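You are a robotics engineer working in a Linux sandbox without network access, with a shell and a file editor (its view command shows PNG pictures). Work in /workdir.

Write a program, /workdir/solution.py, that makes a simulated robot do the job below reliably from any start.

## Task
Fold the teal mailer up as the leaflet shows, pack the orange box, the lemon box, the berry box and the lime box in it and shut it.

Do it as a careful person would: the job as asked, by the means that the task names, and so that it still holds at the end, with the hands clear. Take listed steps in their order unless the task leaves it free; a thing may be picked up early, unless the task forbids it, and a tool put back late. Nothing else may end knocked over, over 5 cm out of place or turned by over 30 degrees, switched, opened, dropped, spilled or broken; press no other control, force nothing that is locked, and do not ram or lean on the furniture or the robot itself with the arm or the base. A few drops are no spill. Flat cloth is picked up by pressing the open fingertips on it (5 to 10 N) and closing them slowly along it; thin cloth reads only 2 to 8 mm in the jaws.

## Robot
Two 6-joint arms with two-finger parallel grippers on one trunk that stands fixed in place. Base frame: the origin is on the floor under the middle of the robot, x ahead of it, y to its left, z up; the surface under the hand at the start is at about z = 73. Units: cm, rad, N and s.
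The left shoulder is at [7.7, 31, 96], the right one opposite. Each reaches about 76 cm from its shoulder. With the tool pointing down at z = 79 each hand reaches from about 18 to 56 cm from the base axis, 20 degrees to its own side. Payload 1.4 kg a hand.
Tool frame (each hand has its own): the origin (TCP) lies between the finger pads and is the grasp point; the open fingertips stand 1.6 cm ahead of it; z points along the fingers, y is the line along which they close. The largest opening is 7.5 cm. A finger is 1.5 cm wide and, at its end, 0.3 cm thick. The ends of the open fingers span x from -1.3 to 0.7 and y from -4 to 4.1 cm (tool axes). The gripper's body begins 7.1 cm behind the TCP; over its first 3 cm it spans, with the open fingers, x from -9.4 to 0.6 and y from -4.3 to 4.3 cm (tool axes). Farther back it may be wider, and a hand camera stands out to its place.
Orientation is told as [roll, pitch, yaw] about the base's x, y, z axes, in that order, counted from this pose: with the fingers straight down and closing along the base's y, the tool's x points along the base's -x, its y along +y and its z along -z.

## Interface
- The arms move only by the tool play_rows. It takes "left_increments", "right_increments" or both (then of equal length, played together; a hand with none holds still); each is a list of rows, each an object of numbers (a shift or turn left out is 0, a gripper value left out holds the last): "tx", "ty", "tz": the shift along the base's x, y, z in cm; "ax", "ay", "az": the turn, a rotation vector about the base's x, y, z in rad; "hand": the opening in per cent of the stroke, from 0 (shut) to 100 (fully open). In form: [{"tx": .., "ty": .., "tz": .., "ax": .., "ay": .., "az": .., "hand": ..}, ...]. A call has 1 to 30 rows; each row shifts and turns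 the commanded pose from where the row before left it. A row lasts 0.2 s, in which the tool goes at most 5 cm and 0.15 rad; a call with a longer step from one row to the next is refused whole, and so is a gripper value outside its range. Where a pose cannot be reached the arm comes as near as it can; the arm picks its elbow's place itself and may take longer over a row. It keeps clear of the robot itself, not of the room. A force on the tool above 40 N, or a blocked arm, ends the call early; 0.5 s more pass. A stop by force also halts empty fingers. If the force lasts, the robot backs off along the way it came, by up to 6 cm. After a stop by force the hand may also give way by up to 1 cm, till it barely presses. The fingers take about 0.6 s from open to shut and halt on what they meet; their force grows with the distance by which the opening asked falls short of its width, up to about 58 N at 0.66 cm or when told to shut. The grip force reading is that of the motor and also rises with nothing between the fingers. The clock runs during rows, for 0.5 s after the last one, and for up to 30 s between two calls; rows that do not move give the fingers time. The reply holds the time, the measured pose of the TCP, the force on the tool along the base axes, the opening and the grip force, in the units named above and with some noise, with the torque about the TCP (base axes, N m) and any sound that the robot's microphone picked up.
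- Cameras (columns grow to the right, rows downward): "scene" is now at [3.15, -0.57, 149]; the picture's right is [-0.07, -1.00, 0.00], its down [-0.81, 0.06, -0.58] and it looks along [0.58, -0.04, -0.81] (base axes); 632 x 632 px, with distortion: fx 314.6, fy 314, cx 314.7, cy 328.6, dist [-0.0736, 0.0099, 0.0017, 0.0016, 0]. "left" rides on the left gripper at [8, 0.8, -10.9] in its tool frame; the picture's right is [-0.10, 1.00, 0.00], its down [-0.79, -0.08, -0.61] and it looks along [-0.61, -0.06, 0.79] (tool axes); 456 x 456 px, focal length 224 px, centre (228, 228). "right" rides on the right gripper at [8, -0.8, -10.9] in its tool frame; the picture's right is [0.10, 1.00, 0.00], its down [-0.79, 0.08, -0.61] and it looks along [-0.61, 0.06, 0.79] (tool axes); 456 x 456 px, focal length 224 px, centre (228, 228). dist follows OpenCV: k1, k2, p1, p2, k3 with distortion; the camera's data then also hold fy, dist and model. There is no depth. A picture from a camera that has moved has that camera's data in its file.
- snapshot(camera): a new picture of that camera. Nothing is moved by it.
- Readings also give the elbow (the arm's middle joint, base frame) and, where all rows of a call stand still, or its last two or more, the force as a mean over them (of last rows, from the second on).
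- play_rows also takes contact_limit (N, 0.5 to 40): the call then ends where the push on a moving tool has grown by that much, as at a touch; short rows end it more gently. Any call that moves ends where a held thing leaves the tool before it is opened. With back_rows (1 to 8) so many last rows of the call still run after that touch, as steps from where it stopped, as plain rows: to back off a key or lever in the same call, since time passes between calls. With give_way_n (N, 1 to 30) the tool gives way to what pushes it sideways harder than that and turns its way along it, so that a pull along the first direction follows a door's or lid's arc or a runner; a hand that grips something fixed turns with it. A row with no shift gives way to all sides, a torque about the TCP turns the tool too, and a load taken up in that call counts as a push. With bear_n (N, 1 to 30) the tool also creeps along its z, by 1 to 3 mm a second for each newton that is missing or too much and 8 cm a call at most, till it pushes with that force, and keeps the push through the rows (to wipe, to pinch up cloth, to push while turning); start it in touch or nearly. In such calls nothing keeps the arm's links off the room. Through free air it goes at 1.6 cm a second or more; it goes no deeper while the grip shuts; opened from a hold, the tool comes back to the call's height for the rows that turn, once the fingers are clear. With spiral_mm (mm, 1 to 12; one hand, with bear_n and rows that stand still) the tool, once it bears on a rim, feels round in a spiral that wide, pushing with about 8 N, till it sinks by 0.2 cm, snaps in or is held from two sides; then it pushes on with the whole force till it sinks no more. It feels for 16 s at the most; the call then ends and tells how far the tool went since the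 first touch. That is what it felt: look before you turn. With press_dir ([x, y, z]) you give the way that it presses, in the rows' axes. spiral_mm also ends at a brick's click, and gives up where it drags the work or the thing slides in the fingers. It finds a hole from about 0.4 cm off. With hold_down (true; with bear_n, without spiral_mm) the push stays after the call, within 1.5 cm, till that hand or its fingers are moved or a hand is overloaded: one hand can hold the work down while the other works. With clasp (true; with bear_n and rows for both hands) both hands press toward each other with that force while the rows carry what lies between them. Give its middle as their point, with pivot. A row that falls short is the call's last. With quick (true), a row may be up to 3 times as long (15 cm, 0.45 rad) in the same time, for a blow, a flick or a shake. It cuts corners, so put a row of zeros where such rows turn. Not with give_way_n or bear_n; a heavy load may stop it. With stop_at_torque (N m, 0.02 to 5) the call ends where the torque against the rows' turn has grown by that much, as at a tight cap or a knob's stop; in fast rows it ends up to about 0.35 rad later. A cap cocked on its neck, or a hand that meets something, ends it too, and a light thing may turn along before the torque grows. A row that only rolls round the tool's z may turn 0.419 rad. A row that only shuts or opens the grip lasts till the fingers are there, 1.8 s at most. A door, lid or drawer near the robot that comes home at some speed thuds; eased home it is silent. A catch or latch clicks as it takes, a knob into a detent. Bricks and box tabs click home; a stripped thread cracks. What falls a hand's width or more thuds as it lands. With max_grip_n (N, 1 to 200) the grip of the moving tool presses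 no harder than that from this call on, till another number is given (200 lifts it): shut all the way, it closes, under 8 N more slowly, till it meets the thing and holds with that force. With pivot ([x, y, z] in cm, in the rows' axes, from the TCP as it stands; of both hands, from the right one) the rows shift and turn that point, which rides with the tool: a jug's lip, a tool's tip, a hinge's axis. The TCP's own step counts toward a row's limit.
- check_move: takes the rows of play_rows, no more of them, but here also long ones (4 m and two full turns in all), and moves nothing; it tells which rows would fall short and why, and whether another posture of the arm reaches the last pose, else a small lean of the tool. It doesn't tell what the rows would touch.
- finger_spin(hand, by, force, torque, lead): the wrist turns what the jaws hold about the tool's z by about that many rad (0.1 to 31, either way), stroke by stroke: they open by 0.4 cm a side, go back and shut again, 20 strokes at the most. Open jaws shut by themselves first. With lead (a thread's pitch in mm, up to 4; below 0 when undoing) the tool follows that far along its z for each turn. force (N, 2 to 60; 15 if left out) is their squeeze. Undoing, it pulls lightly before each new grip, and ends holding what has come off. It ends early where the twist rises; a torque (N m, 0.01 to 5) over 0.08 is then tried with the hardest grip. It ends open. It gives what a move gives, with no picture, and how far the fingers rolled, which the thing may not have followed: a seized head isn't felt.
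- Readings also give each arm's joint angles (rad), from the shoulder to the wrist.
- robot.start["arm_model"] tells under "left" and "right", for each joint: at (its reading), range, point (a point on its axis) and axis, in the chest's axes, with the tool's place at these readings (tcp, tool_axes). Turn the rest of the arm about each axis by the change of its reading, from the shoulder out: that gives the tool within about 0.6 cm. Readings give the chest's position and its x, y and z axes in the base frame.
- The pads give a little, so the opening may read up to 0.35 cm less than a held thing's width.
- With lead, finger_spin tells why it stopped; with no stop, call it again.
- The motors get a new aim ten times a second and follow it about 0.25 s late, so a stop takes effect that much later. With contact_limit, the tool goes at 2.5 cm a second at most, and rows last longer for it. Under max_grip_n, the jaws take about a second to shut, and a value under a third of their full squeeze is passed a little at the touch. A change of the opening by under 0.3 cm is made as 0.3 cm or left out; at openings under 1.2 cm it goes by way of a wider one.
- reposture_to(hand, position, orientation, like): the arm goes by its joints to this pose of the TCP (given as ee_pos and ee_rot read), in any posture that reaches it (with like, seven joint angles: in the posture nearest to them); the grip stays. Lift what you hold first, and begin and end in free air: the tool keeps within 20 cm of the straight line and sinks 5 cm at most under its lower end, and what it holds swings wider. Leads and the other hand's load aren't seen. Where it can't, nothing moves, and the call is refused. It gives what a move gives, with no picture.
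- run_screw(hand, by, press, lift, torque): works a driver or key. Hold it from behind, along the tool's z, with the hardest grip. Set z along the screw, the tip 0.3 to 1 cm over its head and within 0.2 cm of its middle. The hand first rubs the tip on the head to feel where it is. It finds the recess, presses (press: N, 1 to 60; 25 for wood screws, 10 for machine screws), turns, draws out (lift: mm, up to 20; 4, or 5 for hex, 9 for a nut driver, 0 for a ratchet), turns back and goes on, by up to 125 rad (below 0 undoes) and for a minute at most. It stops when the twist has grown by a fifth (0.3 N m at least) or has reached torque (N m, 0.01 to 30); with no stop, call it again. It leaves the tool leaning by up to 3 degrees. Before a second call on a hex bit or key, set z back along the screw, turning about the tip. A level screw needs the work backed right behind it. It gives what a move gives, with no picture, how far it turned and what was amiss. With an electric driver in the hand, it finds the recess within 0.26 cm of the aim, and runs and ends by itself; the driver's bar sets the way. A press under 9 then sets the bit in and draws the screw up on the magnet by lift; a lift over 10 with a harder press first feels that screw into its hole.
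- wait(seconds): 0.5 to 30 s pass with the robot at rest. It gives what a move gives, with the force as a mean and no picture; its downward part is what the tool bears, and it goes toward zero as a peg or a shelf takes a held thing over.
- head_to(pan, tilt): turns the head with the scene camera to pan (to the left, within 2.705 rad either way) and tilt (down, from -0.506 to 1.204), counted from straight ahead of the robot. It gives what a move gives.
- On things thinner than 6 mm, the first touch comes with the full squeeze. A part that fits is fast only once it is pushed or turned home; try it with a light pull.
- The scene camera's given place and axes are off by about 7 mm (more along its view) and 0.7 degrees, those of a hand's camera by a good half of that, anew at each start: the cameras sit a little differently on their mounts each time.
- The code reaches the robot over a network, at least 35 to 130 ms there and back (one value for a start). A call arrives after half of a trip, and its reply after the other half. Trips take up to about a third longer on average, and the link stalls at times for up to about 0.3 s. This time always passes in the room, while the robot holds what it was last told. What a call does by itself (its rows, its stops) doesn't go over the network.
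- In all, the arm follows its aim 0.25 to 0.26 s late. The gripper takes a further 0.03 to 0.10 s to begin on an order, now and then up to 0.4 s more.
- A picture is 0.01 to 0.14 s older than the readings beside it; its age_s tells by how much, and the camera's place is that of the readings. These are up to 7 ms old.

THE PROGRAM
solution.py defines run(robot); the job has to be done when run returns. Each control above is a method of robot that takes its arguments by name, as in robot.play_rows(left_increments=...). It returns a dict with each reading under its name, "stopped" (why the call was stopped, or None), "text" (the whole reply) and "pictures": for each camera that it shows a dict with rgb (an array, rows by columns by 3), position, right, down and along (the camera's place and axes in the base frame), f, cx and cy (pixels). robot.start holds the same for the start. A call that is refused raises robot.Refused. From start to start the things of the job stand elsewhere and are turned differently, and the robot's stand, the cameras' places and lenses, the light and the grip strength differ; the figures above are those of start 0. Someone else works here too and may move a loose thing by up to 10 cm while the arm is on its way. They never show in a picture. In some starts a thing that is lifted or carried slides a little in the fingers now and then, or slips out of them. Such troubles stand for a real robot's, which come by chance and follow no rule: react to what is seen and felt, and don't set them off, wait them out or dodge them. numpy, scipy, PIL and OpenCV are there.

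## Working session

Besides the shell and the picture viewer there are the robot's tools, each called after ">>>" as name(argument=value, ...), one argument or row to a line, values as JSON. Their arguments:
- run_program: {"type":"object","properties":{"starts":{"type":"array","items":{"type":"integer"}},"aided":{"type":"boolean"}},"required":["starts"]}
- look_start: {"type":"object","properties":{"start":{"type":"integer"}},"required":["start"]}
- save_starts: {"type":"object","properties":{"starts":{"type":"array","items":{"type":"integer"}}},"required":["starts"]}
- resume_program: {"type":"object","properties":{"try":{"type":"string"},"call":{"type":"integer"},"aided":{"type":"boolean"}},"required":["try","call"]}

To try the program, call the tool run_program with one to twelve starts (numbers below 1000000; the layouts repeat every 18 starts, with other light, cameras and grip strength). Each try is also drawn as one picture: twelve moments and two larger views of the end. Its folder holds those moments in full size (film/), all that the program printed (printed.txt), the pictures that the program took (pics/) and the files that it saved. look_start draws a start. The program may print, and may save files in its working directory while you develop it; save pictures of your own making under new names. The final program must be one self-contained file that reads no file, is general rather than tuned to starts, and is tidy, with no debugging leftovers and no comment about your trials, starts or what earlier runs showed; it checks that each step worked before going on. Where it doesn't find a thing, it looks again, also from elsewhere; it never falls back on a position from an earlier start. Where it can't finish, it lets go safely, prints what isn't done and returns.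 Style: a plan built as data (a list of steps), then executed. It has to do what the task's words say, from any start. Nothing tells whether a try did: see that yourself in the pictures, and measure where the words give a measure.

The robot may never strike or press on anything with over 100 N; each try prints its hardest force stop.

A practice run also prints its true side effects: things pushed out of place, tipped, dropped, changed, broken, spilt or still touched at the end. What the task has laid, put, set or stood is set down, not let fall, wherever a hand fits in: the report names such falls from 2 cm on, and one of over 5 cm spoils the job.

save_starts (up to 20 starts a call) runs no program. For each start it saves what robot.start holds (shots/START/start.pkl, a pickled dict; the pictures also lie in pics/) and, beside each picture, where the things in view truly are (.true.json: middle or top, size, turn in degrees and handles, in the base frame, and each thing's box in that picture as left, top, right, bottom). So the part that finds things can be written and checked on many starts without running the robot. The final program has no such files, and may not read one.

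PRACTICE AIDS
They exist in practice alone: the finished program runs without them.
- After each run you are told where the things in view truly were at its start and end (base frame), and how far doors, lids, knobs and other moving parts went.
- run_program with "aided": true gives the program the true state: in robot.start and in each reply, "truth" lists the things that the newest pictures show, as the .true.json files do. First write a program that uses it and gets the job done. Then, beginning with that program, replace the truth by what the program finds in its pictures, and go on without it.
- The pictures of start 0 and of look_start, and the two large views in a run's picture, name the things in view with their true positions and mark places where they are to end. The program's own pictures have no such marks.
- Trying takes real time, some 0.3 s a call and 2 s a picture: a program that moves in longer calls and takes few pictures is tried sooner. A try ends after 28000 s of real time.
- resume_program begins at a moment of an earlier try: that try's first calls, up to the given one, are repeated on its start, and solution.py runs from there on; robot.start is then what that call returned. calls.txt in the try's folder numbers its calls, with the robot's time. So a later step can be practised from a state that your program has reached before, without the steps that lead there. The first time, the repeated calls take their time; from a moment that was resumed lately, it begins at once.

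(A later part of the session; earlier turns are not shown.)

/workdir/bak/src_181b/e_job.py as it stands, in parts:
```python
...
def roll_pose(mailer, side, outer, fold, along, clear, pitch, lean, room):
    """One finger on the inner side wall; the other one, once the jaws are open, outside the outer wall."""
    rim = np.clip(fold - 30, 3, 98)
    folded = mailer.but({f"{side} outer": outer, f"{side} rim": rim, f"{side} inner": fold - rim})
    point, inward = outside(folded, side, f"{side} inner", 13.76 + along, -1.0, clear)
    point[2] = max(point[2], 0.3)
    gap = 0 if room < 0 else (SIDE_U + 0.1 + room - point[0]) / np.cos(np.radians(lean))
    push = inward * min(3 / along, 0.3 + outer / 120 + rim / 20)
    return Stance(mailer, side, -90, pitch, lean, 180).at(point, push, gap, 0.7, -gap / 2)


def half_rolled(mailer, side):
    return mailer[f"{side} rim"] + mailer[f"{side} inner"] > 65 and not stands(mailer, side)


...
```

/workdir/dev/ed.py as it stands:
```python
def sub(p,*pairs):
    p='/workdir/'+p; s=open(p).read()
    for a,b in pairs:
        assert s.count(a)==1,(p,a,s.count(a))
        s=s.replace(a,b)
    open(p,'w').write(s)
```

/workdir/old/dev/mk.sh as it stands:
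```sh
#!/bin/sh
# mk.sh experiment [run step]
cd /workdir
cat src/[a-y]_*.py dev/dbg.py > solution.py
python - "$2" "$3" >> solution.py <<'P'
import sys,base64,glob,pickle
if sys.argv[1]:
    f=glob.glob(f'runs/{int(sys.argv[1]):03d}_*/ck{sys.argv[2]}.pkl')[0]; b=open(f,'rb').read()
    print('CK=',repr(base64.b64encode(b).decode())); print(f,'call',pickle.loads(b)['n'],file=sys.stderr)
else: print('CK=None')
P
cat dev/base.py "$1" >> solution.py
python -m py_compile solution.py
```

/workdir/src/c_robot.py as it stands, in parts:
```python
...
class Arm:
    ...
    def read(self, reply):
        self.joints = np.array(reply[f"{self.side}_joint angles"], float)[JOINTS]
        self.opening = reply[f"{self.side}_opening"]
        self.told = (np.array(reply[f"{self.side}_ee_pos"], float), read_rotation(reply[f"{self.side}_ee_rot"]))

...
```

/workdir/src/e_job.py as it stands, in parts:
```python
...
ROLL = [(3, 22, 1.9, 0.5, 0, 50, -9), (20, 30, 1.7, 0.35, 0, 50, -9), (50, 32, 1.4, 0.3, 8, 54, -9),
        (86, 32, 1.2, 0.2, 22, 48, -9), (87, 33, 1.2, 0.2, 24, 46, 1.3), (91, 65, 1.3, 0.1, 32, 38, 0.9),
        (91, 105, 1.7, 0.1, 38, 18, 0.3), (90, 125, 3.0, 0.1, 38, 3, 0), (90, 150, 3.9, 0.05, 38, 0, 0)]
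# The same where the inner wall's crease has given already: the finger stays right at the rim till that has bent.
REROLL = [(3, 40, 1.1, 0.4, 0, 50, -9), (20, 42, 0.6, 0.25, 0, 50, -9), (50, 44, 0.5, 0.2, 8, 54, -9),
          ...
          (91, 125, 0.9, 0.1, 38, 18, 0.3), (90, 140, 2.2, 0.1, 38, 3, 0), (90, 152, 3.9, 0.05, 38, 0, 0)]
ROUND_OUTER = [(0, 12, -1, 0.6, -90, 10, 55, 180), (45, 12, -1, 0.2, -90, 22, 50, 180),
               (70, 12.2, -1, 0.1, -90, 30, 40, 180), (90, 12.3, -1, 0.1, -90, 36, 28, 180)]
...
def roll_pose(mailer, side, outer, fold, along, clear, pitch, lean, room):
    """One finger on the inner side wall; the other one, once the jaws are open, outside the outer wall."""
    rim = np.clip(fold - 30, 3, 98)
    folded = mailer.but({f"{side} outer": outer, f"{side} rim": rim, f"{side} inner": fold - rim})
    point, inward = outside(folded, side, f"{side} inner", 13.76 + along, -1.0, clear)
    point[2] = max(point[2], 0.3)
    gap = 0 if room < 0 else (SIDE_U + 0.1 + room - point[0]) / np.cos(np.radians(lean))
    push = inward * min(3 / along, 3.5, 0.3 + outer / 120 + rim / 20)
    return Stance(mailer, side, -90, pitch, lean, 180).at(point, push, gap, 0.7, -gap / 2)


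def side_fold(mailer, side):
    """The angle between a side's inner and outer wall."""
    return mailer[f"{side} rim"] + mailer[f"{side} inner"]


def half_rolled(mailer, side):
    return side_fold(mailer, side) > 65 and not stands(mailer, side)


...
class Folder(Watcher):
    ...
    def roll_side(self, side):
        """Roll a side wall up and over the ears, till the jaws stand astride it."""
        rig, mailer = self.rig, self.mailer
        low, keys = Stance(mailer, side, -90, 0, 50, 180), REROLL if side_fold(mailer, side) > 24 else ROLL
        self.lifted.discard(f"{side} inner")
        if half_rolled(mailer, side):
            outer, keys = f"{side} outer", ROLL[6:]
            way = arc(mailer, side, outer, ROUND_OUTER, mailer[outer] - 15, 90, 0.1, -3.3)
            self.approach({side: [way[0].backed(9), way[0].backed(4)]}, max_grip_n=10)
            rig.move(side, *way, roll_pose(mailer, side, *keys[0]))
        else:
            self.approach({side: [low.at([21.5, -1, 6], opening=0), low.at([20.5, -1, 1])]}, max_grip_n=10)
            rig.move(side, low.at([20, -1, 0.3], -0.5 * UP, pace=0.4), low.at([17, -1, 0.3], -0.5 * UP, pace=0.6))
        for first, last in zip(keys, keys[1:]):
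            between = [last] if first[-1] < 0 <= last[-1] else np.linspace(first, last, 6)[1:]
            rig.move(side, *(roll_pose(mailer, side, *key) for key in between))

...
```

```bash
cd /workdir && cat src/g_plan.py
```

```text
# ---------------------------------------------------------------- the plan

class Job(Packer):
    def let_go(self):
        """Set down what is carried, open the jaws and take the hands away."""
        rig = self.rig
        if self.carrying and rig.arms[self.carrying].opening > 1:
            rig.lower(self.carrying)
        for side in sorted(SIDES, key=lambda side: side == self.holder):
            if side in self.touching or rig.arms[side].pose.tip[2] < TABLE_Z + 12:
                rig.free(side)
        for side in SIDES:
            rig.aim_anew(side)
        self.touching.clear()
        self.carrying = self.holder = None


# action: a method of Job and its arguments; done: a test of the job and the number of tries made;
# expected: the crease angles that the action should leave, None if it leaves the mailer alone;
# needs: steps that must be done before each try; then: what to look at after each try, besides the mailer.
Step = namedtuple("Step", "title action done expected needs tries then", defaults=(None, (), 4, ()))


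def at_least(limits, ease):
    """A test that creases stand at these angles or beyond; it asks a little less after each further try."""
    return lambda job, tried: all(job.mailer[name] >= low - ease * max(tried - 1, 0) for name, low in limits.items())


def survey(count):
    return Step("survey the table", (Job.survey,), lambda job, _: len(job.sightings) >= count)


def slide(place, slack=1.3):
    def done(job, tried):
        return offset(job.mailer, job.table.places[place]) < slack + tried / 10 or job.packed and job.mailer["lid"] > 20

    return Step("slide the mailer to its place", (Job.slide, place), done, {}, (CLEAR,), 14)


def fold(title, action, limits, expected, needs=(), tries=4, ease=2):
    return Step(title, action, at_least(limits, ease), expected, needs, tries)


CLEAR = Step("move the boxes aside", (Job.park,), lambda job, _: not job.in_the_way(), {}, (), 12, (Job.find_boxes,))
ROW = Step("close up the packed boxes", (Job.close_row,), lambda job, tried: tried > 5 or not job.stray(), {}, (), 6,
           (Job.look_inside,))
WALLS = Step("set the walls upright", (Job.right_walls,),
             lambda job, tried: job.latched or tried and at_least({"front": 80, "back": 79}, 2)(job, tried),
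             {"front": 86, "back": 84})
EAR = Step("lift the right front ear's edge",
           (Job.lift_edge, ["right"], "right front ear", (EAR_U, -6.75), 0, 4.45, 8, 42),
           lambda job, _: "right front ear" in job.lifted or job.mailer["right front ear"] > 13,
           {"right front ear": 15}, (slide("upright", 2),), 12)
LOWER = fold("lower the lid", (Job.lower_lid,), {"lid": 33}, {"lid": 38, "left wing": 88, "right wing": 88},
             (slide("upright"),))


def ears(side, slack=0):
    names = [f"{side} {wall} ear" for wall in ("front", "back")]
    stand = at_least(dict.fromkeys(names, EAR_STANDS - slack), 2)
    return Step(f"fold the {side} ears in", (Job.crease_ears, side),
                lambda job, tried: job.mailer[f"{side} outer"] > 20 or stand(job, tried),
                dict.fromkeys(names, 88) | {"front": 85, "back": 85}, (slide("upright"),))


def side_wall(side):
    inner, rim, outer = (f"{side} {part}" for part in ("inner", "rim", "outer"))
    lift = Step(f"lift the {side} side's edge", (Job.lift_side, side),
                lambda job, _: inner in job.lifted or job.mailer[inner] + job.mailer[rim] + 2 * job.mailer[outer] > 11,
                {inner: 8, rim: 8}, (), 8)
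    return Step(f"roll the {side} side over and latch it", (Job.latch_side, side),
                lambda job, _: side in job.latched,
                {outer: 90, rim: 90, inner: 90}, (slide("upright"), ears(side, 8), lift, WALLS), 5)


PLAN = [
    survey(1),
    slide("flat"),
    survey(2),
    CLEAR,
    fold("lift the right wing's edge", (Job.lift_edge, ["right", "left"], "right wing", (LID_U, 15.8), 0, 4.12),
         {"right wing": 15}, {"right wing": 18}, (slide("flat", 2),), 14, 0.4),
    fold("raise the back wall", (Job.raise_back,), {"back": 52}, {"back": 85, "lid": 0, "right wing": 18},
         (slide("flat", 2),)),
    slide("upright"),
    fold("crease the back wall", (Job.crease_back,), {"back": 76}, {"back": 85, "lid": 0}, (slide("upright"),)),
    fold("raise the front wall", (Job.raise_front,), {"front": 25}, {"front": 52, "right front ear": 10},
         (slide("upright"), EAR)),
    fold("crease the front wall", (Job.crease_front,), {"front": 82}, {"front": 85}, (slide("upright"),)),
    ears("right"),
    ears("left"),
    Step("flatten the right wing", (Job.flatten_wing,), lambda job, _: job.mailer["right wing"] < 11,
         {"right wing": 3, "back": 84}, (slide("upright"),)),
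    side_wall("right"),
    side_wall("left"),
    *(Step(f"pack the {name} box", (Job.pack, name), lambda job, _, name=name: name in job.packed, {},
           (slide("upright"), ROW, CLEAR), 6, (Job.look_inside, Job.find_boxes)) for name in BOXES),
    ROW,
    *(fold(f"fold the {side} wing in", (Job.crease_wing, side), {f"{side} wing": 78}, {f"{side} wing": 88, "lid": 0},
           (slide("upright"),)) for side in SIDES),
    fold("crease the tuck flap", (Job.crease_tuck,), {"tuck": 60}, {"tuck": 72, "lid": -10}, (slide("upright"),)),
    LOWER,
    fold("lead the tuck flap in", (Job.tuck_in,), {"lid": 70, "tuck": 75}, {"lid": 91, "tuck": 88}, (LOWER,)),
    fold("press the lid shut", (Job.press_lid,), {"lid": 87}, {"lid": 91, "tuck": 88}, ease=1),
]


def carry_out(job, step):
    """Do a step, and what it needs, until it is seen to be done."""
    for attempt in itertools.count():
        if step.done(job, attempt):
            return
        if attempt == step.tries:
            raise Trouble(f"could not {step.title}")
        for need in step.needs:
            carry_out(job, need)
        action, *arguments = step.action
        more = {}
        try:
            more = action(job, *arguments) or {}
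        except (Trouble, job.rig.robot.Refused) as trouble:
            print(f"{step.title}: {trouble}")
            job.let_go()
        if step.expected is not None:
            job.see(step.expected | more)
        for look in step.then:
            look(job)


def run(robot):
    job = Job(robot)
    for number, step in enumerate(PLAN):
        try:
            carry_out(job, step)
        except Exception as trouble:
            print(f"Stopped: {trouble}. Not done: {'; '.join(step.title for step in PLAN[number:])}.")
            with suppress(Trouble, robot.Refused):
                job.let_go()
            break
    with suppress(Trouble, robot.Refused):
        job.rest(*SIDES)
```

```bash
cd /workdir && ls runs/182_start103; grep -n "26" runs/182_start103/log.txt | grep -i "grip" | head; grep -n -i "latch" runs/182_start103/log.txt | head; ls dev; cat dev/mk.sh
```

```text
calls.txt
ck0.pkl
ck1.pkl
ck10.pkl
ck11.pkl
ck12.pkl
ck13.pkl
ck14.pkl
ck15.pkl
ck2.pkl
ck3.pkl
ck4.pkl
ck5.pkl
ck6.pkl
ck7.pkl
ck8.pkl
ck9.pkl
ckc0.pkl
ckc107.pkl
ckc141.pkl
ckc153.pkl
ckc16.pkl
ckc172.pkl
ckc197.pkl
ckc219.pkl
ckc249.pkl
ckc276.pkl
ckc298.pkl
ckc316.pkl
ckc34.pkl
ckc344.pkl
ckc377.pkl
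ckc395.pkl
ckc55.pkl
ckc68.pkl
ckc90.pkl
film
film.png
log.txt
pics
printed.txt
rec.pkl
see.pkl
solution.py
55:[c344 t696] latch_side right
77:[c395 t787] latch_side left
an2.py
base.py
boxes.py
cal0.py
ck.py
crop.py
dbg.py
dims.py
dry.py
e1.py
e2.py
e3.py
e4.py
e5.py
e6.py
e7.py
ed.py
film.py
fit0.py
geo.py
harness.py
job.py
k.py
lab.py
layouts.py
lib0.py
mk.sh
off.py
park.py
peek.py
peek2.py
peek3.py
peekroll.py
pics.py
rec.py
show.py
sum.py
t_find.py
tab.py
tab2.py
util.py
walls.py
wrap.py
x1.py
x10.py
x2.py
x3.py
x4.py
x5.py
x6.py
x7.py
x8.py
x9.py
xlift.py
#!/bin/sh
# mk.sh STOP [run_dir:step|cN ...] ; STOP = None, index, or -n for n steps on; extra code in $EXTRA
cd /workdir
cat src/[a-y]_*.py dev/rec.py dev/harness.py > solution.py
[ -n "$EXTRA" ] && cat $EXTRA >> solution.py
python3 - "$@" >> solution.py <<'P'
import sys,base64,glob,pickle,zlib
a=sys.argv; print('CHEAT=0'); print('STOP=',a[1]); C=[]
for x in a[2:]:
    r,k=x.split(':'); f=glob.glob(f'runs/{r}/ck{k}.pkl')[0]; b=open(f,'rb').read()
    C.append(base64.b64encode(b).decode()); print(f,'call',pickle.loads(zlib.decompress(b))['n'],file=sys.stderr)
print('CK=',repr(C))
P
python3 -m py_compile solution.py
```

```bash
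cd /workdir && cat dev/rec.py; python3 - <<'E'
import pickle,glob,zlib
f='runs/182_start103/rec.pkl'
b=open(f,'rb').read()
try: r=pickle.loads(b)
except Exception: r=pickle.loads(zlib.decompress(b))
print(type(r),len(r)); print(r[5] if isinstance(r,list) else list(r)[:5])
E
```

```text
import pickle, time, base64
TRUTH={}; BOXT={}; REC=[]
SHORT={'front wall':'front','back wall':'back','lid':'lid','tuck flap':'tuck'}
for _s in SIDES:
    SHORT.update({f'{_s} front ear':f'{_s} front ear',f'{_s} back ear':f'{_s} back ear',f'{_s} outer wall':f'{_s} outer',f'{_s} wall top':f'{_s} rim',f'{_s} inner wall':f'{_s} inner',f'{_s} lid wing':f'{_s} wing'})
def truth_of(reply):
    v={}
    for t in reply.get('truth') or []:
        if t['name']=='teal mailer': v.update(x=t['centre'][0],y=t['centre'][1],yaw=t['yaw'],tilt=t['tilt'])
        elif t['name'][12:] in SHORT: v[SHORT[t['name'][12:]]]=t['now']
        elif t['name'].endswith(' box'): BOXT[t['name'][:-4]]=(*t['centre'],t['yaw'],t['tilt'])
    return v
def ab(k): return ''.join(w[0] for w in k.split()) if ' ' in k else k
def brief(v): return ' '.join(f'{ab(k)}={x:.{1 if k in "xy" else 0}f}' for k,x in v.items() if abs(x)>=2 or k=='y')
class Counting:
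    def __init__(s,robot,n): s.robot,s.n,s.start,s.Refused=robot,n,robot.start,robot.Refused
    def __getattr__(s,k):
        f=getattr(s.robot,k)
        def g(**kw):
            s.n+=1; r=f(**kw); TRUTH.update(truth_of(r)); s.last=r
            if r.get('stopped') and 'left the tool' not in r['stopped']: say('     STOP',s.n,r['text'][r['text'].find('out of reach'):][:170] if 'reach' in r['stopped'] else r['stopped'][:60],*[(r[h+'_ee_pos'],r[h+'_contact_force'],r[h+'_opening']) for h in SIDES if h+'_increments' in kw])
            elif r.get('stopped'): say('     left-tool',s.n,r['stopped'][:30]) if not VERB else say(r['text'])
            if r.get('heard'): say('     heard',s.n,r['heard'])
            return r
        return g
TAG=['']; SEEN=[]; VERB=0
_look=Rig.look
def look(self,camera):
    v=_look(self,camera); p=self.robot.last['pictures'][camera]
    SEEN.append(list(truth_of(self.robot.last)))
    with open('rec.pkl','ab') as f:
        pickle.dump(dict(tag=TAG[0],n=self.robot.n,camera=camera,pic={k:x for k,x in p.items() if k!='rgb'},png=cv2.imencode('.png',p['rgb'])[1],joints=v.joints,told=v.told,
            position=v.position,axes=v.axes,truth=dict(TRUTH),seen=list(truth_of(self.robot.last)),boxes=dict(BOXT),errors=self.errors,
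            tool={h:(a.pose.tip,a.pose.axes,a.opening) for h,a in self.arms.items()}),f)
    return v
Rig.look=look
<class 'dict'> 14
['tag', 'n', 'camera', 'pic', 'png']
```

```bash
cd /workdir && cat runs/183_start101/log.txt | cut -c1-200 | head -60; grep -n "SIDE_U\|EAR_U\|CARD =" src/a_geom.py | head; grep -l "open" runs/*/log.txt | tail -20
```

```text
== 14 c460
STATE front=91 back=88 lfe=90 lbe=88 li=12 rfe=89 rbe=89 ro=89 rr=91 ri=88 x=42.3 y=-5.3 yaw=-91 ('left', array([-8.4, -0.8,  7.3]), [1.1, -0.6, -1.4]) ('right', array([ 3.9, -0.2, -0.1]), [-2.0, -1.9
     -> front=93 back=89 tuck=4 lfe=86 lbe=92 lo=0 lr=16 li=16 lw=2 rfe=90 rbe=90 ro=90 rr=90 ri=90 rw=2 x=35.0 y=-12.8 yaw=-84 ERR li-16
[c471 t974] slide upright
     -> lid=2 tuck=0 lfe=84 lbe=84 lw=-0 rw=3 x=42.0 y=-5.0 yaw=-90 ERR lfe-6 lbe-4 lr+18 li-15
[c485 t994] latch_side left
   . 498 l 17.3,-1.3,-0.0 e0.2,-0.2,-0.3 o0.0 F0,2,-0 0/-0/32/90/88
   . 499 l 14.2,-1.3,2.3 e0.2,-0.2,-0.1 o0.0 F2,2,-2 18/5/44/90/88
   . 500 l 12.0,-0.8,4.8 e0.0,-0.2,-0.0 o0.0 F2,3,-2 50/5/44/90/88
   . 501 l 8.5,-0.8,6.1 e-0.1,-0.2,-0.1 o0.0 F1,1,-0 87/4/40/90/89
   . 502 l 8.9,-0.7,5.6 e-0.3,-0.2,0.2 o2.1 F0,1,1 84/6/50/90/89
   . 503 l 8.6,-0.7,4.6 e0.2,-0.2,-0.3 o2.7 F-0,2,1 86/13/96/90/89
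   . 504 l 8.3,-0.6,4.5 e0.4,-0.0,-0.1 o1.8 F1,-2,5 83/9/116/89/89
   . 505 l 7.6,-0.5,3.6 e0.2,0.1,-0.1 o2.1 F2,-2,1 88/9/131/89/89
   . 506 l 7.4,-0.6,1.9 e0.2,0.1,-0.0 o2.4 F1,-1,1 90/9/143/90/90
   . 507 l 7.5,0.2,0.3 e0.1,-0.4,-0.3 o2.5 F1,-3,6 90/13/142/90/90
   . 508 l 7.5,0.3,0.6 e0.2,-0.2,-0.7 o2.4 F-1,1,-3 90/13/142/90/90
   . 512 l 8.3,0.5,1.5 e0.3,-0.0,0.2 o0.6 F-2,-0,-3 90/52/128/90/90
   . 513 l 8.3,0.6,1.4 e0.3,-0.0,0.2 o0.6 F-3,0,-2 90/54/126/90/90
   . 514 l 8.4,-0.4,-0.1 e0.3,-1.0,-1.4 o0.6 F-1,1,13 90/56/124/90/90
   . 515 l 7.3,1.1,1.3 e-0.1,0.5,0.6 o2.4 F2,-3,1 89/39/118/89/89
   . 516 l 7.3,1.1,1.7 e-0.0,0.5,0.4 o2.4 F-0,0,-2 89/38/118/89/89
   . 520 l 8.3,0.7,1.4 e0.3,0.1,0.1 o0.6 F-2,3,-2 90/53/126/90/90
   . 521 l 8.3,0.6,1.4 e0.2,0.0,0.1 o0.6 F-2,2,-3 90/54/125/90/90
   . 522 l 8.4,-0.7,-0.2 e0.3,-1.3,-1.5 o0.6 F-3,2,12 90/55/124/90/90
   . 523 l 7.4,0.3,0.8 e-0.1,-0.3,0.0 o2.4 F0,0,-0 89/40/118/89/89
   . 524 l 7.2,0.3,1.0 e0.0,-0.3,-0.3 o2.4 F0,0,-2 89/39/118/89/89
   . 527 l 8.2,0.7,1.3 e0.3,0.1,0.1 o0.6 F-1,2,-0 90/53/127/90/90
   . 528 l 8.3,0.7,1.3 e0.3,0.2,0.1 o0.6 F-1,1,0 90/54/126/90/90
   . 529 l 8.2,-0.3,-0.1 e0.3,-0.9,-1.4 o0.6 F-1,4,13 90/56/124/90/90
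   . 530 l 7.3,0.6,0.9 e-0.1,0.0,0.2 o2.4 F2,-2,0 89/40/118/89/89
   . 531 l 7.3,0.6,1.1 e0.1,0.1,-0.2 o2.4 F1,0,-0 89/39/118/89/89
   . 535 l 8.2,0.7,1.3 e0.2,0.1,0.1 o0.6 F-0,2,-3 90/53/126/90/90
   . 536 l 8.2,0.7,1.3 e0.2,0.1,0.1 o0.6 F-1,1,-0 90/54/125/90/90
   . 537 l 8.4,-0.4,-0.2 e0.5,-1.1,-1.5 o0.6 F-1,2,15 90/56/124/90/90
   . 538 l 7.3,0.6,0.7 e-0.1,-0.1,-0.1 o2.4 F3,-2,1 89/41/117/89/89
   . 539 l 7.6,-3.5,9.0 e-0.4,0.0,0.1 o2.4 F-1,2,-1 52/31/84/89/89
     -> tuck=2 lo=52 lr=58 li=57 lw=4 ERR lfe-6 lr+27 li-27
[c545 t1089] latch_side left
   . 555 l 8.1,-0.8,4.6 e0.6,-0.2,-0.2 o2.8 F2,-1,-0 77/31/89/90/89
   . 556 l 7.3,-0.6,3.6 e0.4,-0.0,-0.1 o3.1 F3,-1,2 85/32/101/89/89
   . 557 l 7.4,-0.6,2.0 e0.3,-0.1,-0.0 o2.5 F2,-2,2 89/39/116/89/89
   . 558 l 7.6,0.4,0.3 e0.3,-0.3,-0.2 o2.5 F1,-2,4 89/39/119/89/89
   . 559 l 7.5,0.6,0.9 e0.3,-0.1,-0.4 o2.5 F-1,0,-2 89/38/119/89/89
   . 563 l 8.3,0.7,1.4 e0.3,0.1,0.1 o0.6 F-1,3,0 90/53/127/90/90
   . 564 l 8.3,0.7,1.4 e0.3,0.1,0.1 o0.6 F-1,2,-0 90/54/125/90/90
   . 565 l 8.3,-0.4,-0.1 e0.3,-1.0,-1.5 o0.6 F-2,3,13 90/56/124/90/90
   . 566 l 7.3,0.6,1.0 e-0.1,-0.1,0.1 o2.4 F2,-1,0 89/40/118/89/89
   . 567 l 7.3,0.7,1.3 e0.1,0.0,-0.0 o2.4 F-0,1,-3 90/39/118/89/89
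   . 568 l 8.3,0.9,1.5 e0.4,0.2,0.2 o0.6 F-2,1,-2 90/53/126/90/90
   . 569 l 8.2,0.8,1.5 e0.3,0.1,0.2 o0.6 F-1,0,-2 90/54/125/90/90
   . 570 l 8.3,-0.4,-0.1 e0.4,-1.0,-1.4 o0.6 F-3,3,11 90/58/122/90/90
   . 571 l 7.3,0.7,1.0 e-0.0,0.0,0.2 o2.4 F3,-2,0 89/40/117/89/89
   . 572 l 7.3,0.8,1.5 e0.1,0.1,0.1 o2.4 F-0,2,-2 90/39/117/89/89
   . 576 l 8.2,0.8,1.5 e0.3,0.2,0.2 o0.6 F-2,3,-4 90/52/127/90/90
   . 577 l 8.3,0.7,1.4 e0.3,0.1,0.0 o0.6 F-2,1,-1 90/54/126/90/90
   . 578 l 8.3,-0.2,-0.1 e0.4,-0.9,-1.5 o0.6 F-2,4,11 90/57/123/90/90
   . 579 l 7.3,0.5,0.8 e-0.0,-0.1,-0.1 o2.4 F3,-3,1 89/41/116/89/89
   . 580 l 7.3,0.6,1.1 e0.1,-0.1,-0.2 o2.4 F-0,1,-3 89/40/117/89/89
   . 584 l 8.2,0.7,1.5 e0.2,0.1,0.1 o0.6 F-1,2,-4 90/53/126/90/90
64:CARD = 0.16
66:EAR_U = 8.05            # creases of the ears
67:SIDE_U = 8.28           # creases of the outer side walls
78:        "floor": (None, (0, 0), (1, 0), both([(SIDE_U, -HALF_V), (SIDE_U, HALF_V)])),
79:        "front": ("floor", (0, -HALF_V), (-1, 0), both(notch + [(EAR_U, -9.9), (EAR_U, -HALF_V)])),
80:        "back": ("floor", (0, HALF_V), (1, 0), both([(EAR_U, HALF_V), (EAR_U, 9.89)])),
85:    ear = [(EAR_U, 5.08), (12.15, 5.08), (12.5, 5.45), (12.5, 8.05), (10.2, 9.6), (EAR_U, 9.72)]
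87:        "front ear": ("front", EAR_U, [(u, -v) for u, v in reversed(ear)]),
88:        "back ear": ("back", EAR_U, ear),
89:        "outer": ("floor", SIDE_U, [(SIDE_U, -4.9), (13.29, -4.9), (13.29, 4.9), (SIDE_U, 4.9)]),
runs/125_start3/log.txt
```

```bash
cd /workdir && grep -H " o0\.[0-9] " runs/1[3-7]*/log.txt | grep -E "(8[89]|9[0-2])/(8[5-9]|9[0-9])/(8[0-9]|9[0-9])/" | cut -c1-140 | awk 'NR%6==0' | head -30
```

```text
(no output)
```

```bash
cd /workdir && grep -l " o0\.[1-9] " runs/*/*.txt | tail -20; grep -h " o0\.[1-9] " runs/1[0-7]*/*.txt | cut -c1-140 | tail -30
```

```text
runs/121_start2/log.txt
runs/122_start2/log.txt
runs/125_start3/log.txt
runs/126_start3/log.txt
runs/128_start20/log.txt
runs/130_start24/log.txt
runs/131_start26/log.txt
runs/133_start24/log.txt
runs/134_start22/log.txt
runs/135_start26/log.txt
runs/136_start20/log.txt
runs/137_start21/log.txt
runs/154_start38/log.txt
runs/171_start63/log.txt
runs/172_start63/log.txt
runs/174_start63/log.txt
runs/180_start83/log.txt
runs/182_start101/log.txt
runs/182_start103/log.txt
runs/183_start101/log.txt
   319 l -6.3,1.3,3.2 e0.2,0.2,0.1 o0.4 F-1,-0,1 front=45 x=42.7 y=1.6 yaw=-81
   477 r 5.5,-6.7,4.2 e-0.2,0.6,-0.0 o0.1 F2,-0,0 x=41.4 y=0.7 yaw=-89 front=69
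   480 r 5.4,-6.7,4.5 e-0.3,0.5,0.3 o0.1 F-1,2,-2 x=41.4 y=0.7 yaw=-89 front=68
   483 r 5.4,-6.7,4.6 e-0.2,0.5,0.4 o0.1 F-2,3,0 x=41.3 y=0.7 yaw=-89 front=68
   486 r 5.4,-6.8,4.6 e-0.2,0.4,0.3 o0.1 F-2,3,1 x=41.3 y=0.7 yaw=-89 front=68
   489 r 5.5,-6.6,4.3 e-0.2,0.1,0.7 o0.1 F3,-3,5 x=41.3 y=0.7 yaw=-89 front=69
   492 r 5.5,-6.3,4.3 e-0.1,-0.8,0.2 o0.1 F4,-6,9 x=41.3 y=0.7 yaw=-89 front=72
   495 r 5.6,-6.0,4.3 e0.0,-1.2,0.2 o0.1 F4,-6,11 x=41.3 y=0.7 yaw=-89 front=74
   499 r 5.4,-6.4,4.3 e-0.2,-0.6,0.4 o0.1 F2,0,4 x=41.3 y=0.7 yaw=-89 front=72
   502 r 5.5,-6.7,4.2 e-0.2,0.2,0.7 o0.1 F4,-2,8 x=41.3 y=0.7 yaw=-89 front=69
   505 r 5.2,-7.1,8.6 e-2.9,1.0,1.7 o0.1 F-13,7,-8 x=41.1 y=1.0 yaw=-90 front=62
   508 r 5.1,-7.0,9.9 e-3.1,0.7,1.7 o0.1 F-14,7,-8 x=40.2 y=-0.1 yaw=-91 front=61
   696 r 5.7,-5.6,5.1 e-0.1,1.5,0.9 o0.3 F4,-2,6 x=40.3 y=-0.9 yaw=-91 front=85
   279 r 9.0,-5.9,0.8 e0.0,0.3,-0.2 o0.1 F1,-2,0 rfe=40
   281 r 9.0,-5.3,1.1 e-0.3,-0.6,-0.5 o0.2 F-1,-0,-5 front=15 rfe=43
   334 r 9.1,-5.9,0.7 e-0.0,0.4,-0.2 o0.2 F-0,-0,1 rfe=41
   336 r 9.0,-5.3,1.1 e-0.2,0.2,-0.5 o0.2 F-2,3,-5 front=19 rfe=42
   338 r 8.9,-4.8,1.4 e-0.4,-0.5,-0.6 o0.7 F-2,-0,-6 front=28 rfe=52
   341 r 9.2,-5.0,1.3 e0.0,0.2,-0.3 o0.2 F-3,0,-1 front=25 rfe=42
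   281 r 9.0,-8.7,0.8 e0.2,-0.3,-0.1 o0.1 F0,-2,2 rfe=40
   283 r 9.1,-7.5,2.2 e-0.1,-0.5,-0.5 o0.2 F-1,-1,-4 front=24 rfe=42
   285 r 9.0,-6.0,3.3 e-0.2,-0.7,-0.6 o0.2 F-0,-2,-4 front=52 rfe=43
   288 r 9.1,-7.1,2.8 e0.0,-0.1,-0.0 o0.2 F-2,-0,2 front=36 rfe=41
   277 r 9.1,-8.5,0.8 e0.1,-0.1,-0.1 o0.1 F-0,-1,1 rfe=41 yaw=-90
   279 r 9.0,-7.2,2.4 e-0.2,-0.3,-0.5 o0.2 F-2,2,-8 front=29 rfe=42 yaw=-91
   281 r 9.3,-5.6,3.2 e-0.0,-0.3,-0.6 o0.2 F-1,-0,-7 front=58 rfe=33 yaw=-91
   283 r 9.7,-4.8,3.1 e0.2,-0.3,-0.7 o0.1 F-1,-1,-5 front=86 rfe=8 yaw=-91
   285 r 9.5,-4.8,2.9 e0.1,-0.4,-0.8 o0.1 F0,-2,-5 front=100 rfe=-7 yaw=-90
   288 r 9.7,-5.6,3.0 e0.4,0.2,-0.7 o0.1 F-4,4,-8 front=72 rfe=3 yaw=-90
   290 r 9.7,-5.8,2.7 e0.5,0.0,-0.8 o0.1 F-3,3,-7 front=64 rfe=9 yaw=-91
```

```bash
cd /workdir && grep -H " o0\.[1-9] " runs/1[5-8][0-2,4]_*/log.txt | cut -c1-150 | grep -v "182_start101" | tail -24
```

```text
runs/174_start63/log.txt:   281 r 9.3,-5.6,3.2 e-0.0,-0.3,-0.6 o0.2 F-1,-0,-7 front=58 rfe=33 yaw=-91
runs/174_start63/log.txt:   283 r 9.7,-4.8,3.1 e0.2,-0.3,-0.7 o0.1 F-1,-1,-5 front=86 rfe=8 yaw=-91
runs/174_start63/log.txt:   285 r 9.5,-4.8,2.9 e0.1,-0.4,-0.8 o0.1 F0,-2,-5 front=100 rfe=-7 yaw=-90
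runs/174_start63/log.txt:   288 r 9.7,-5.6,3.0 e0.4,0.2,-0.7 o0.1 F-4,4,-8 front=72 rfe=3 yaw=-90
runs/174_start63/log.txt:   290 r 9.7,-5.8,2.7 e0.5,0.0,-0.8 o0.1 F-3,3,-7 front=64 rfe=9 yaw=-91
runs/180_start83/log.txt:   490 r 8.1,0.7,1.1 e0.0,0.1,-0.2 o0.6 F-3,2,0 front=90 back=86 rfe=90 rbe=90 ro=90 rr=53 ri=127
runs/180_start83/log.txt:   493 r 8.1,0.7,1.1 e0.0,0.0,-0.2 o0.6 F-2,2,0 front=90 back=86 rfe=90 rbe=90 ro=90 rr=53 ri=127
runs/180_start83/log.txt:   496 r 8.1,0.7,1.1 e0.0,0.0,-0.2 o0.6 F-2,2,0 front=90 back=86 rfe=90 rbe=90 ro=90 rr=53 ri=126
runs/180_start83/log.txt:   499 r 8.1,0.6,1.1 e0.0,0.0,-0.3 o0.6 F-2,2,-0 front=90 back=86 rfe=90 rbe=90 ro=90 rr=54 ri=125
runs/180_start83/log.txt:   502 r 8.1,0.6,1.1 e0.0,0.0,-0.3 o0.6 F-2,2,1 front=90 back=86 rfe=90 rbe=90 ro=90 rr=54 ri=125
runs/180_start83/log.txt:   527 r 8.0,0.5,1.3 e0.1,-0.0,-0.1 o0.5 F-2,1,1 front=90 back=85 rfe=90 rbe=90 ro=90 rr=53 ri=127
runs/180_start83/log.txt:   530 r 8.0,0.6,1.3 e0.2,0.1,0.0 o0.6 F-2,3,-1 front=90 back=85 rfe=90 rbe=90 ro=90 rr=53 ri=126
runs/180_start83/log.txt:   533 r 8.0,0.5,1.3 e0.2,0.0,-0.0 o0.6 F-2,2,-1 front=90 back=85 rfe=90 rbe=90 ro=90 rr=53 ri=126
runs/180_start83/log.txt:   536 r 8.1,0.5,1.3 e0.2,-0.0,-0.0 o0.6 F-2,3,-0 front=90 back=85 rfe=90 rbe=90 ro=90 rr=54 ri=125
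runs/180_start83/log.txt:   539 r 8.1,0.5,1.3 e0.2,-0.0,-0.0 o0.6 F-1,3,-0 front=90 back=85 rfe=90 rbe=90 ro=90 rr=54 ri=125
runs/182_start103/log.txt:   . 367 r 8.1,0.7,1.7 e0.2,-0.1,0.3 o0.6 F-1,1,-3 90/72/109/89/89
runs/182_start103/log.txt:   . 368 r 8.1,0.7,1.7 e0.2,-0.1,0.2 o0.6 F-1,1,-0 90/72/109/90/89
runs/182_start103/log.txt:   . 369 r 8.1,-0.2,0.3 e0.3,-1.0,-1.2 o0.7 F-2,3,12 90/90/90/89/89
runs/182_start103/log.txt:   . 408 l 17.2,-1.2,0.2 e0.2,-0.0,-0.1 o0.1 F2,2,-2 2/3/19/92/83
runs/182_start103/log.txt:   . 409 l 14.9,-1.2,3.3 e0.1,-0.1,0.3 o0.1 F3,2,-1 18/10/29/92/83
runs/182_start103/log.txt:   . 410 l 12.3,-0.7,5.9 e-0.0,-0.1,0.3 o0.1 F2,3,-2 51/6/23/92/86
runs/182_start103/log.txt:   . 411 l 8.3,-0.4,7.1 e-0.1,0.0,0.3 o0.1 F1,3,-1 84/6/23/92/86
runs/182_start103/log.txt:   . 422 l 8.1,0.9,1.6 e0.0,0.2,0.3 o0.6 F-1,1,-1 90/73/108/90/90
runs/182_start103/log.txt:   . 423 l 8.1,0.9,1.6 e0.0,0.2,0.3 o0.6 F-2,1,0 90/73/107/90/89
```

```bash
cd /workdir && cp -r src bak/src_183 && python3 - <<'E'
exec(open('/workdir/dev/ed.py').read())
p='/workdir/src/e_job.py'
s=open(p).read()
a=s.index("# The same where the inner wall's crease has given already"); b=s.index("ROUND_OUTER = ")
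s=s[:a]+s[b:]
s=s.replace("min(3 / along, 3.5, 0.3","min(3 / along, 0.3")
s=s.replace('''def side_fold(mailer, side):
    """The angle between a side's inner and outer wall."""
    return mailer[f"{side} rim"] + mailer[f"{side} inner"]


''','')
s=s.replace("return side_fold(mailer, side) > 65 and",'return mailer[f"{side} rim"] + mailer[f"{side} inner"] > 65 and')
s=s.replace("REROLL if side_fold(mailer, side) > 24 else ROLL","ROLL")
open(p,'w').write(s)
E
diff -r bak/src_181b src; cat src/[a-y]_*.py > solution.py; python3 -m py_compile solution.py; grep -c '.\{121,\}' solution.py; grep -n -i "truth\|debug\|pickle\|open(" solution.py; python3 -m pyflakes solution.py 2>&1 | head; cp solution.py bak/solution_184.py; cp -r src bak/src_184
```

```text
diff -r bak/src_181b/e_job.py src/e_job.py
240c240,241
<             spots = {side: np.array([16.8 * sign, 0, 0.15]) for side, sign in SIDES.items()}
---
>             v = np.clip(30 - mailer["x"], 0, 3.4)
>             spots = {side: np.array([16.8 * sign, v, 0.15]) for side, sign in SIDES.items()}
252,253c253,254
<             axes = self.rig.arms[side].easy_axes(way) if mailer["back"] < 10 else Stance(mailer, side, 0, 38).axes
<             ways[side] = way, axes
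---
>             leaning = Stance(mailer, side, 0, 38, np.clip(4 * (28 - way[0][0]), 0, 28), -90)
>             ways[side] = way, self.rig.arms[side].easy_axes(way) if mailer["back"] < 10 else leaning.axes
435a437,438
>                 if rig.arms[side].opening < 0.3:
>                     raise Trouble("the side wall is not between the jaws")
0
python3.13: No module named pyflakes
```

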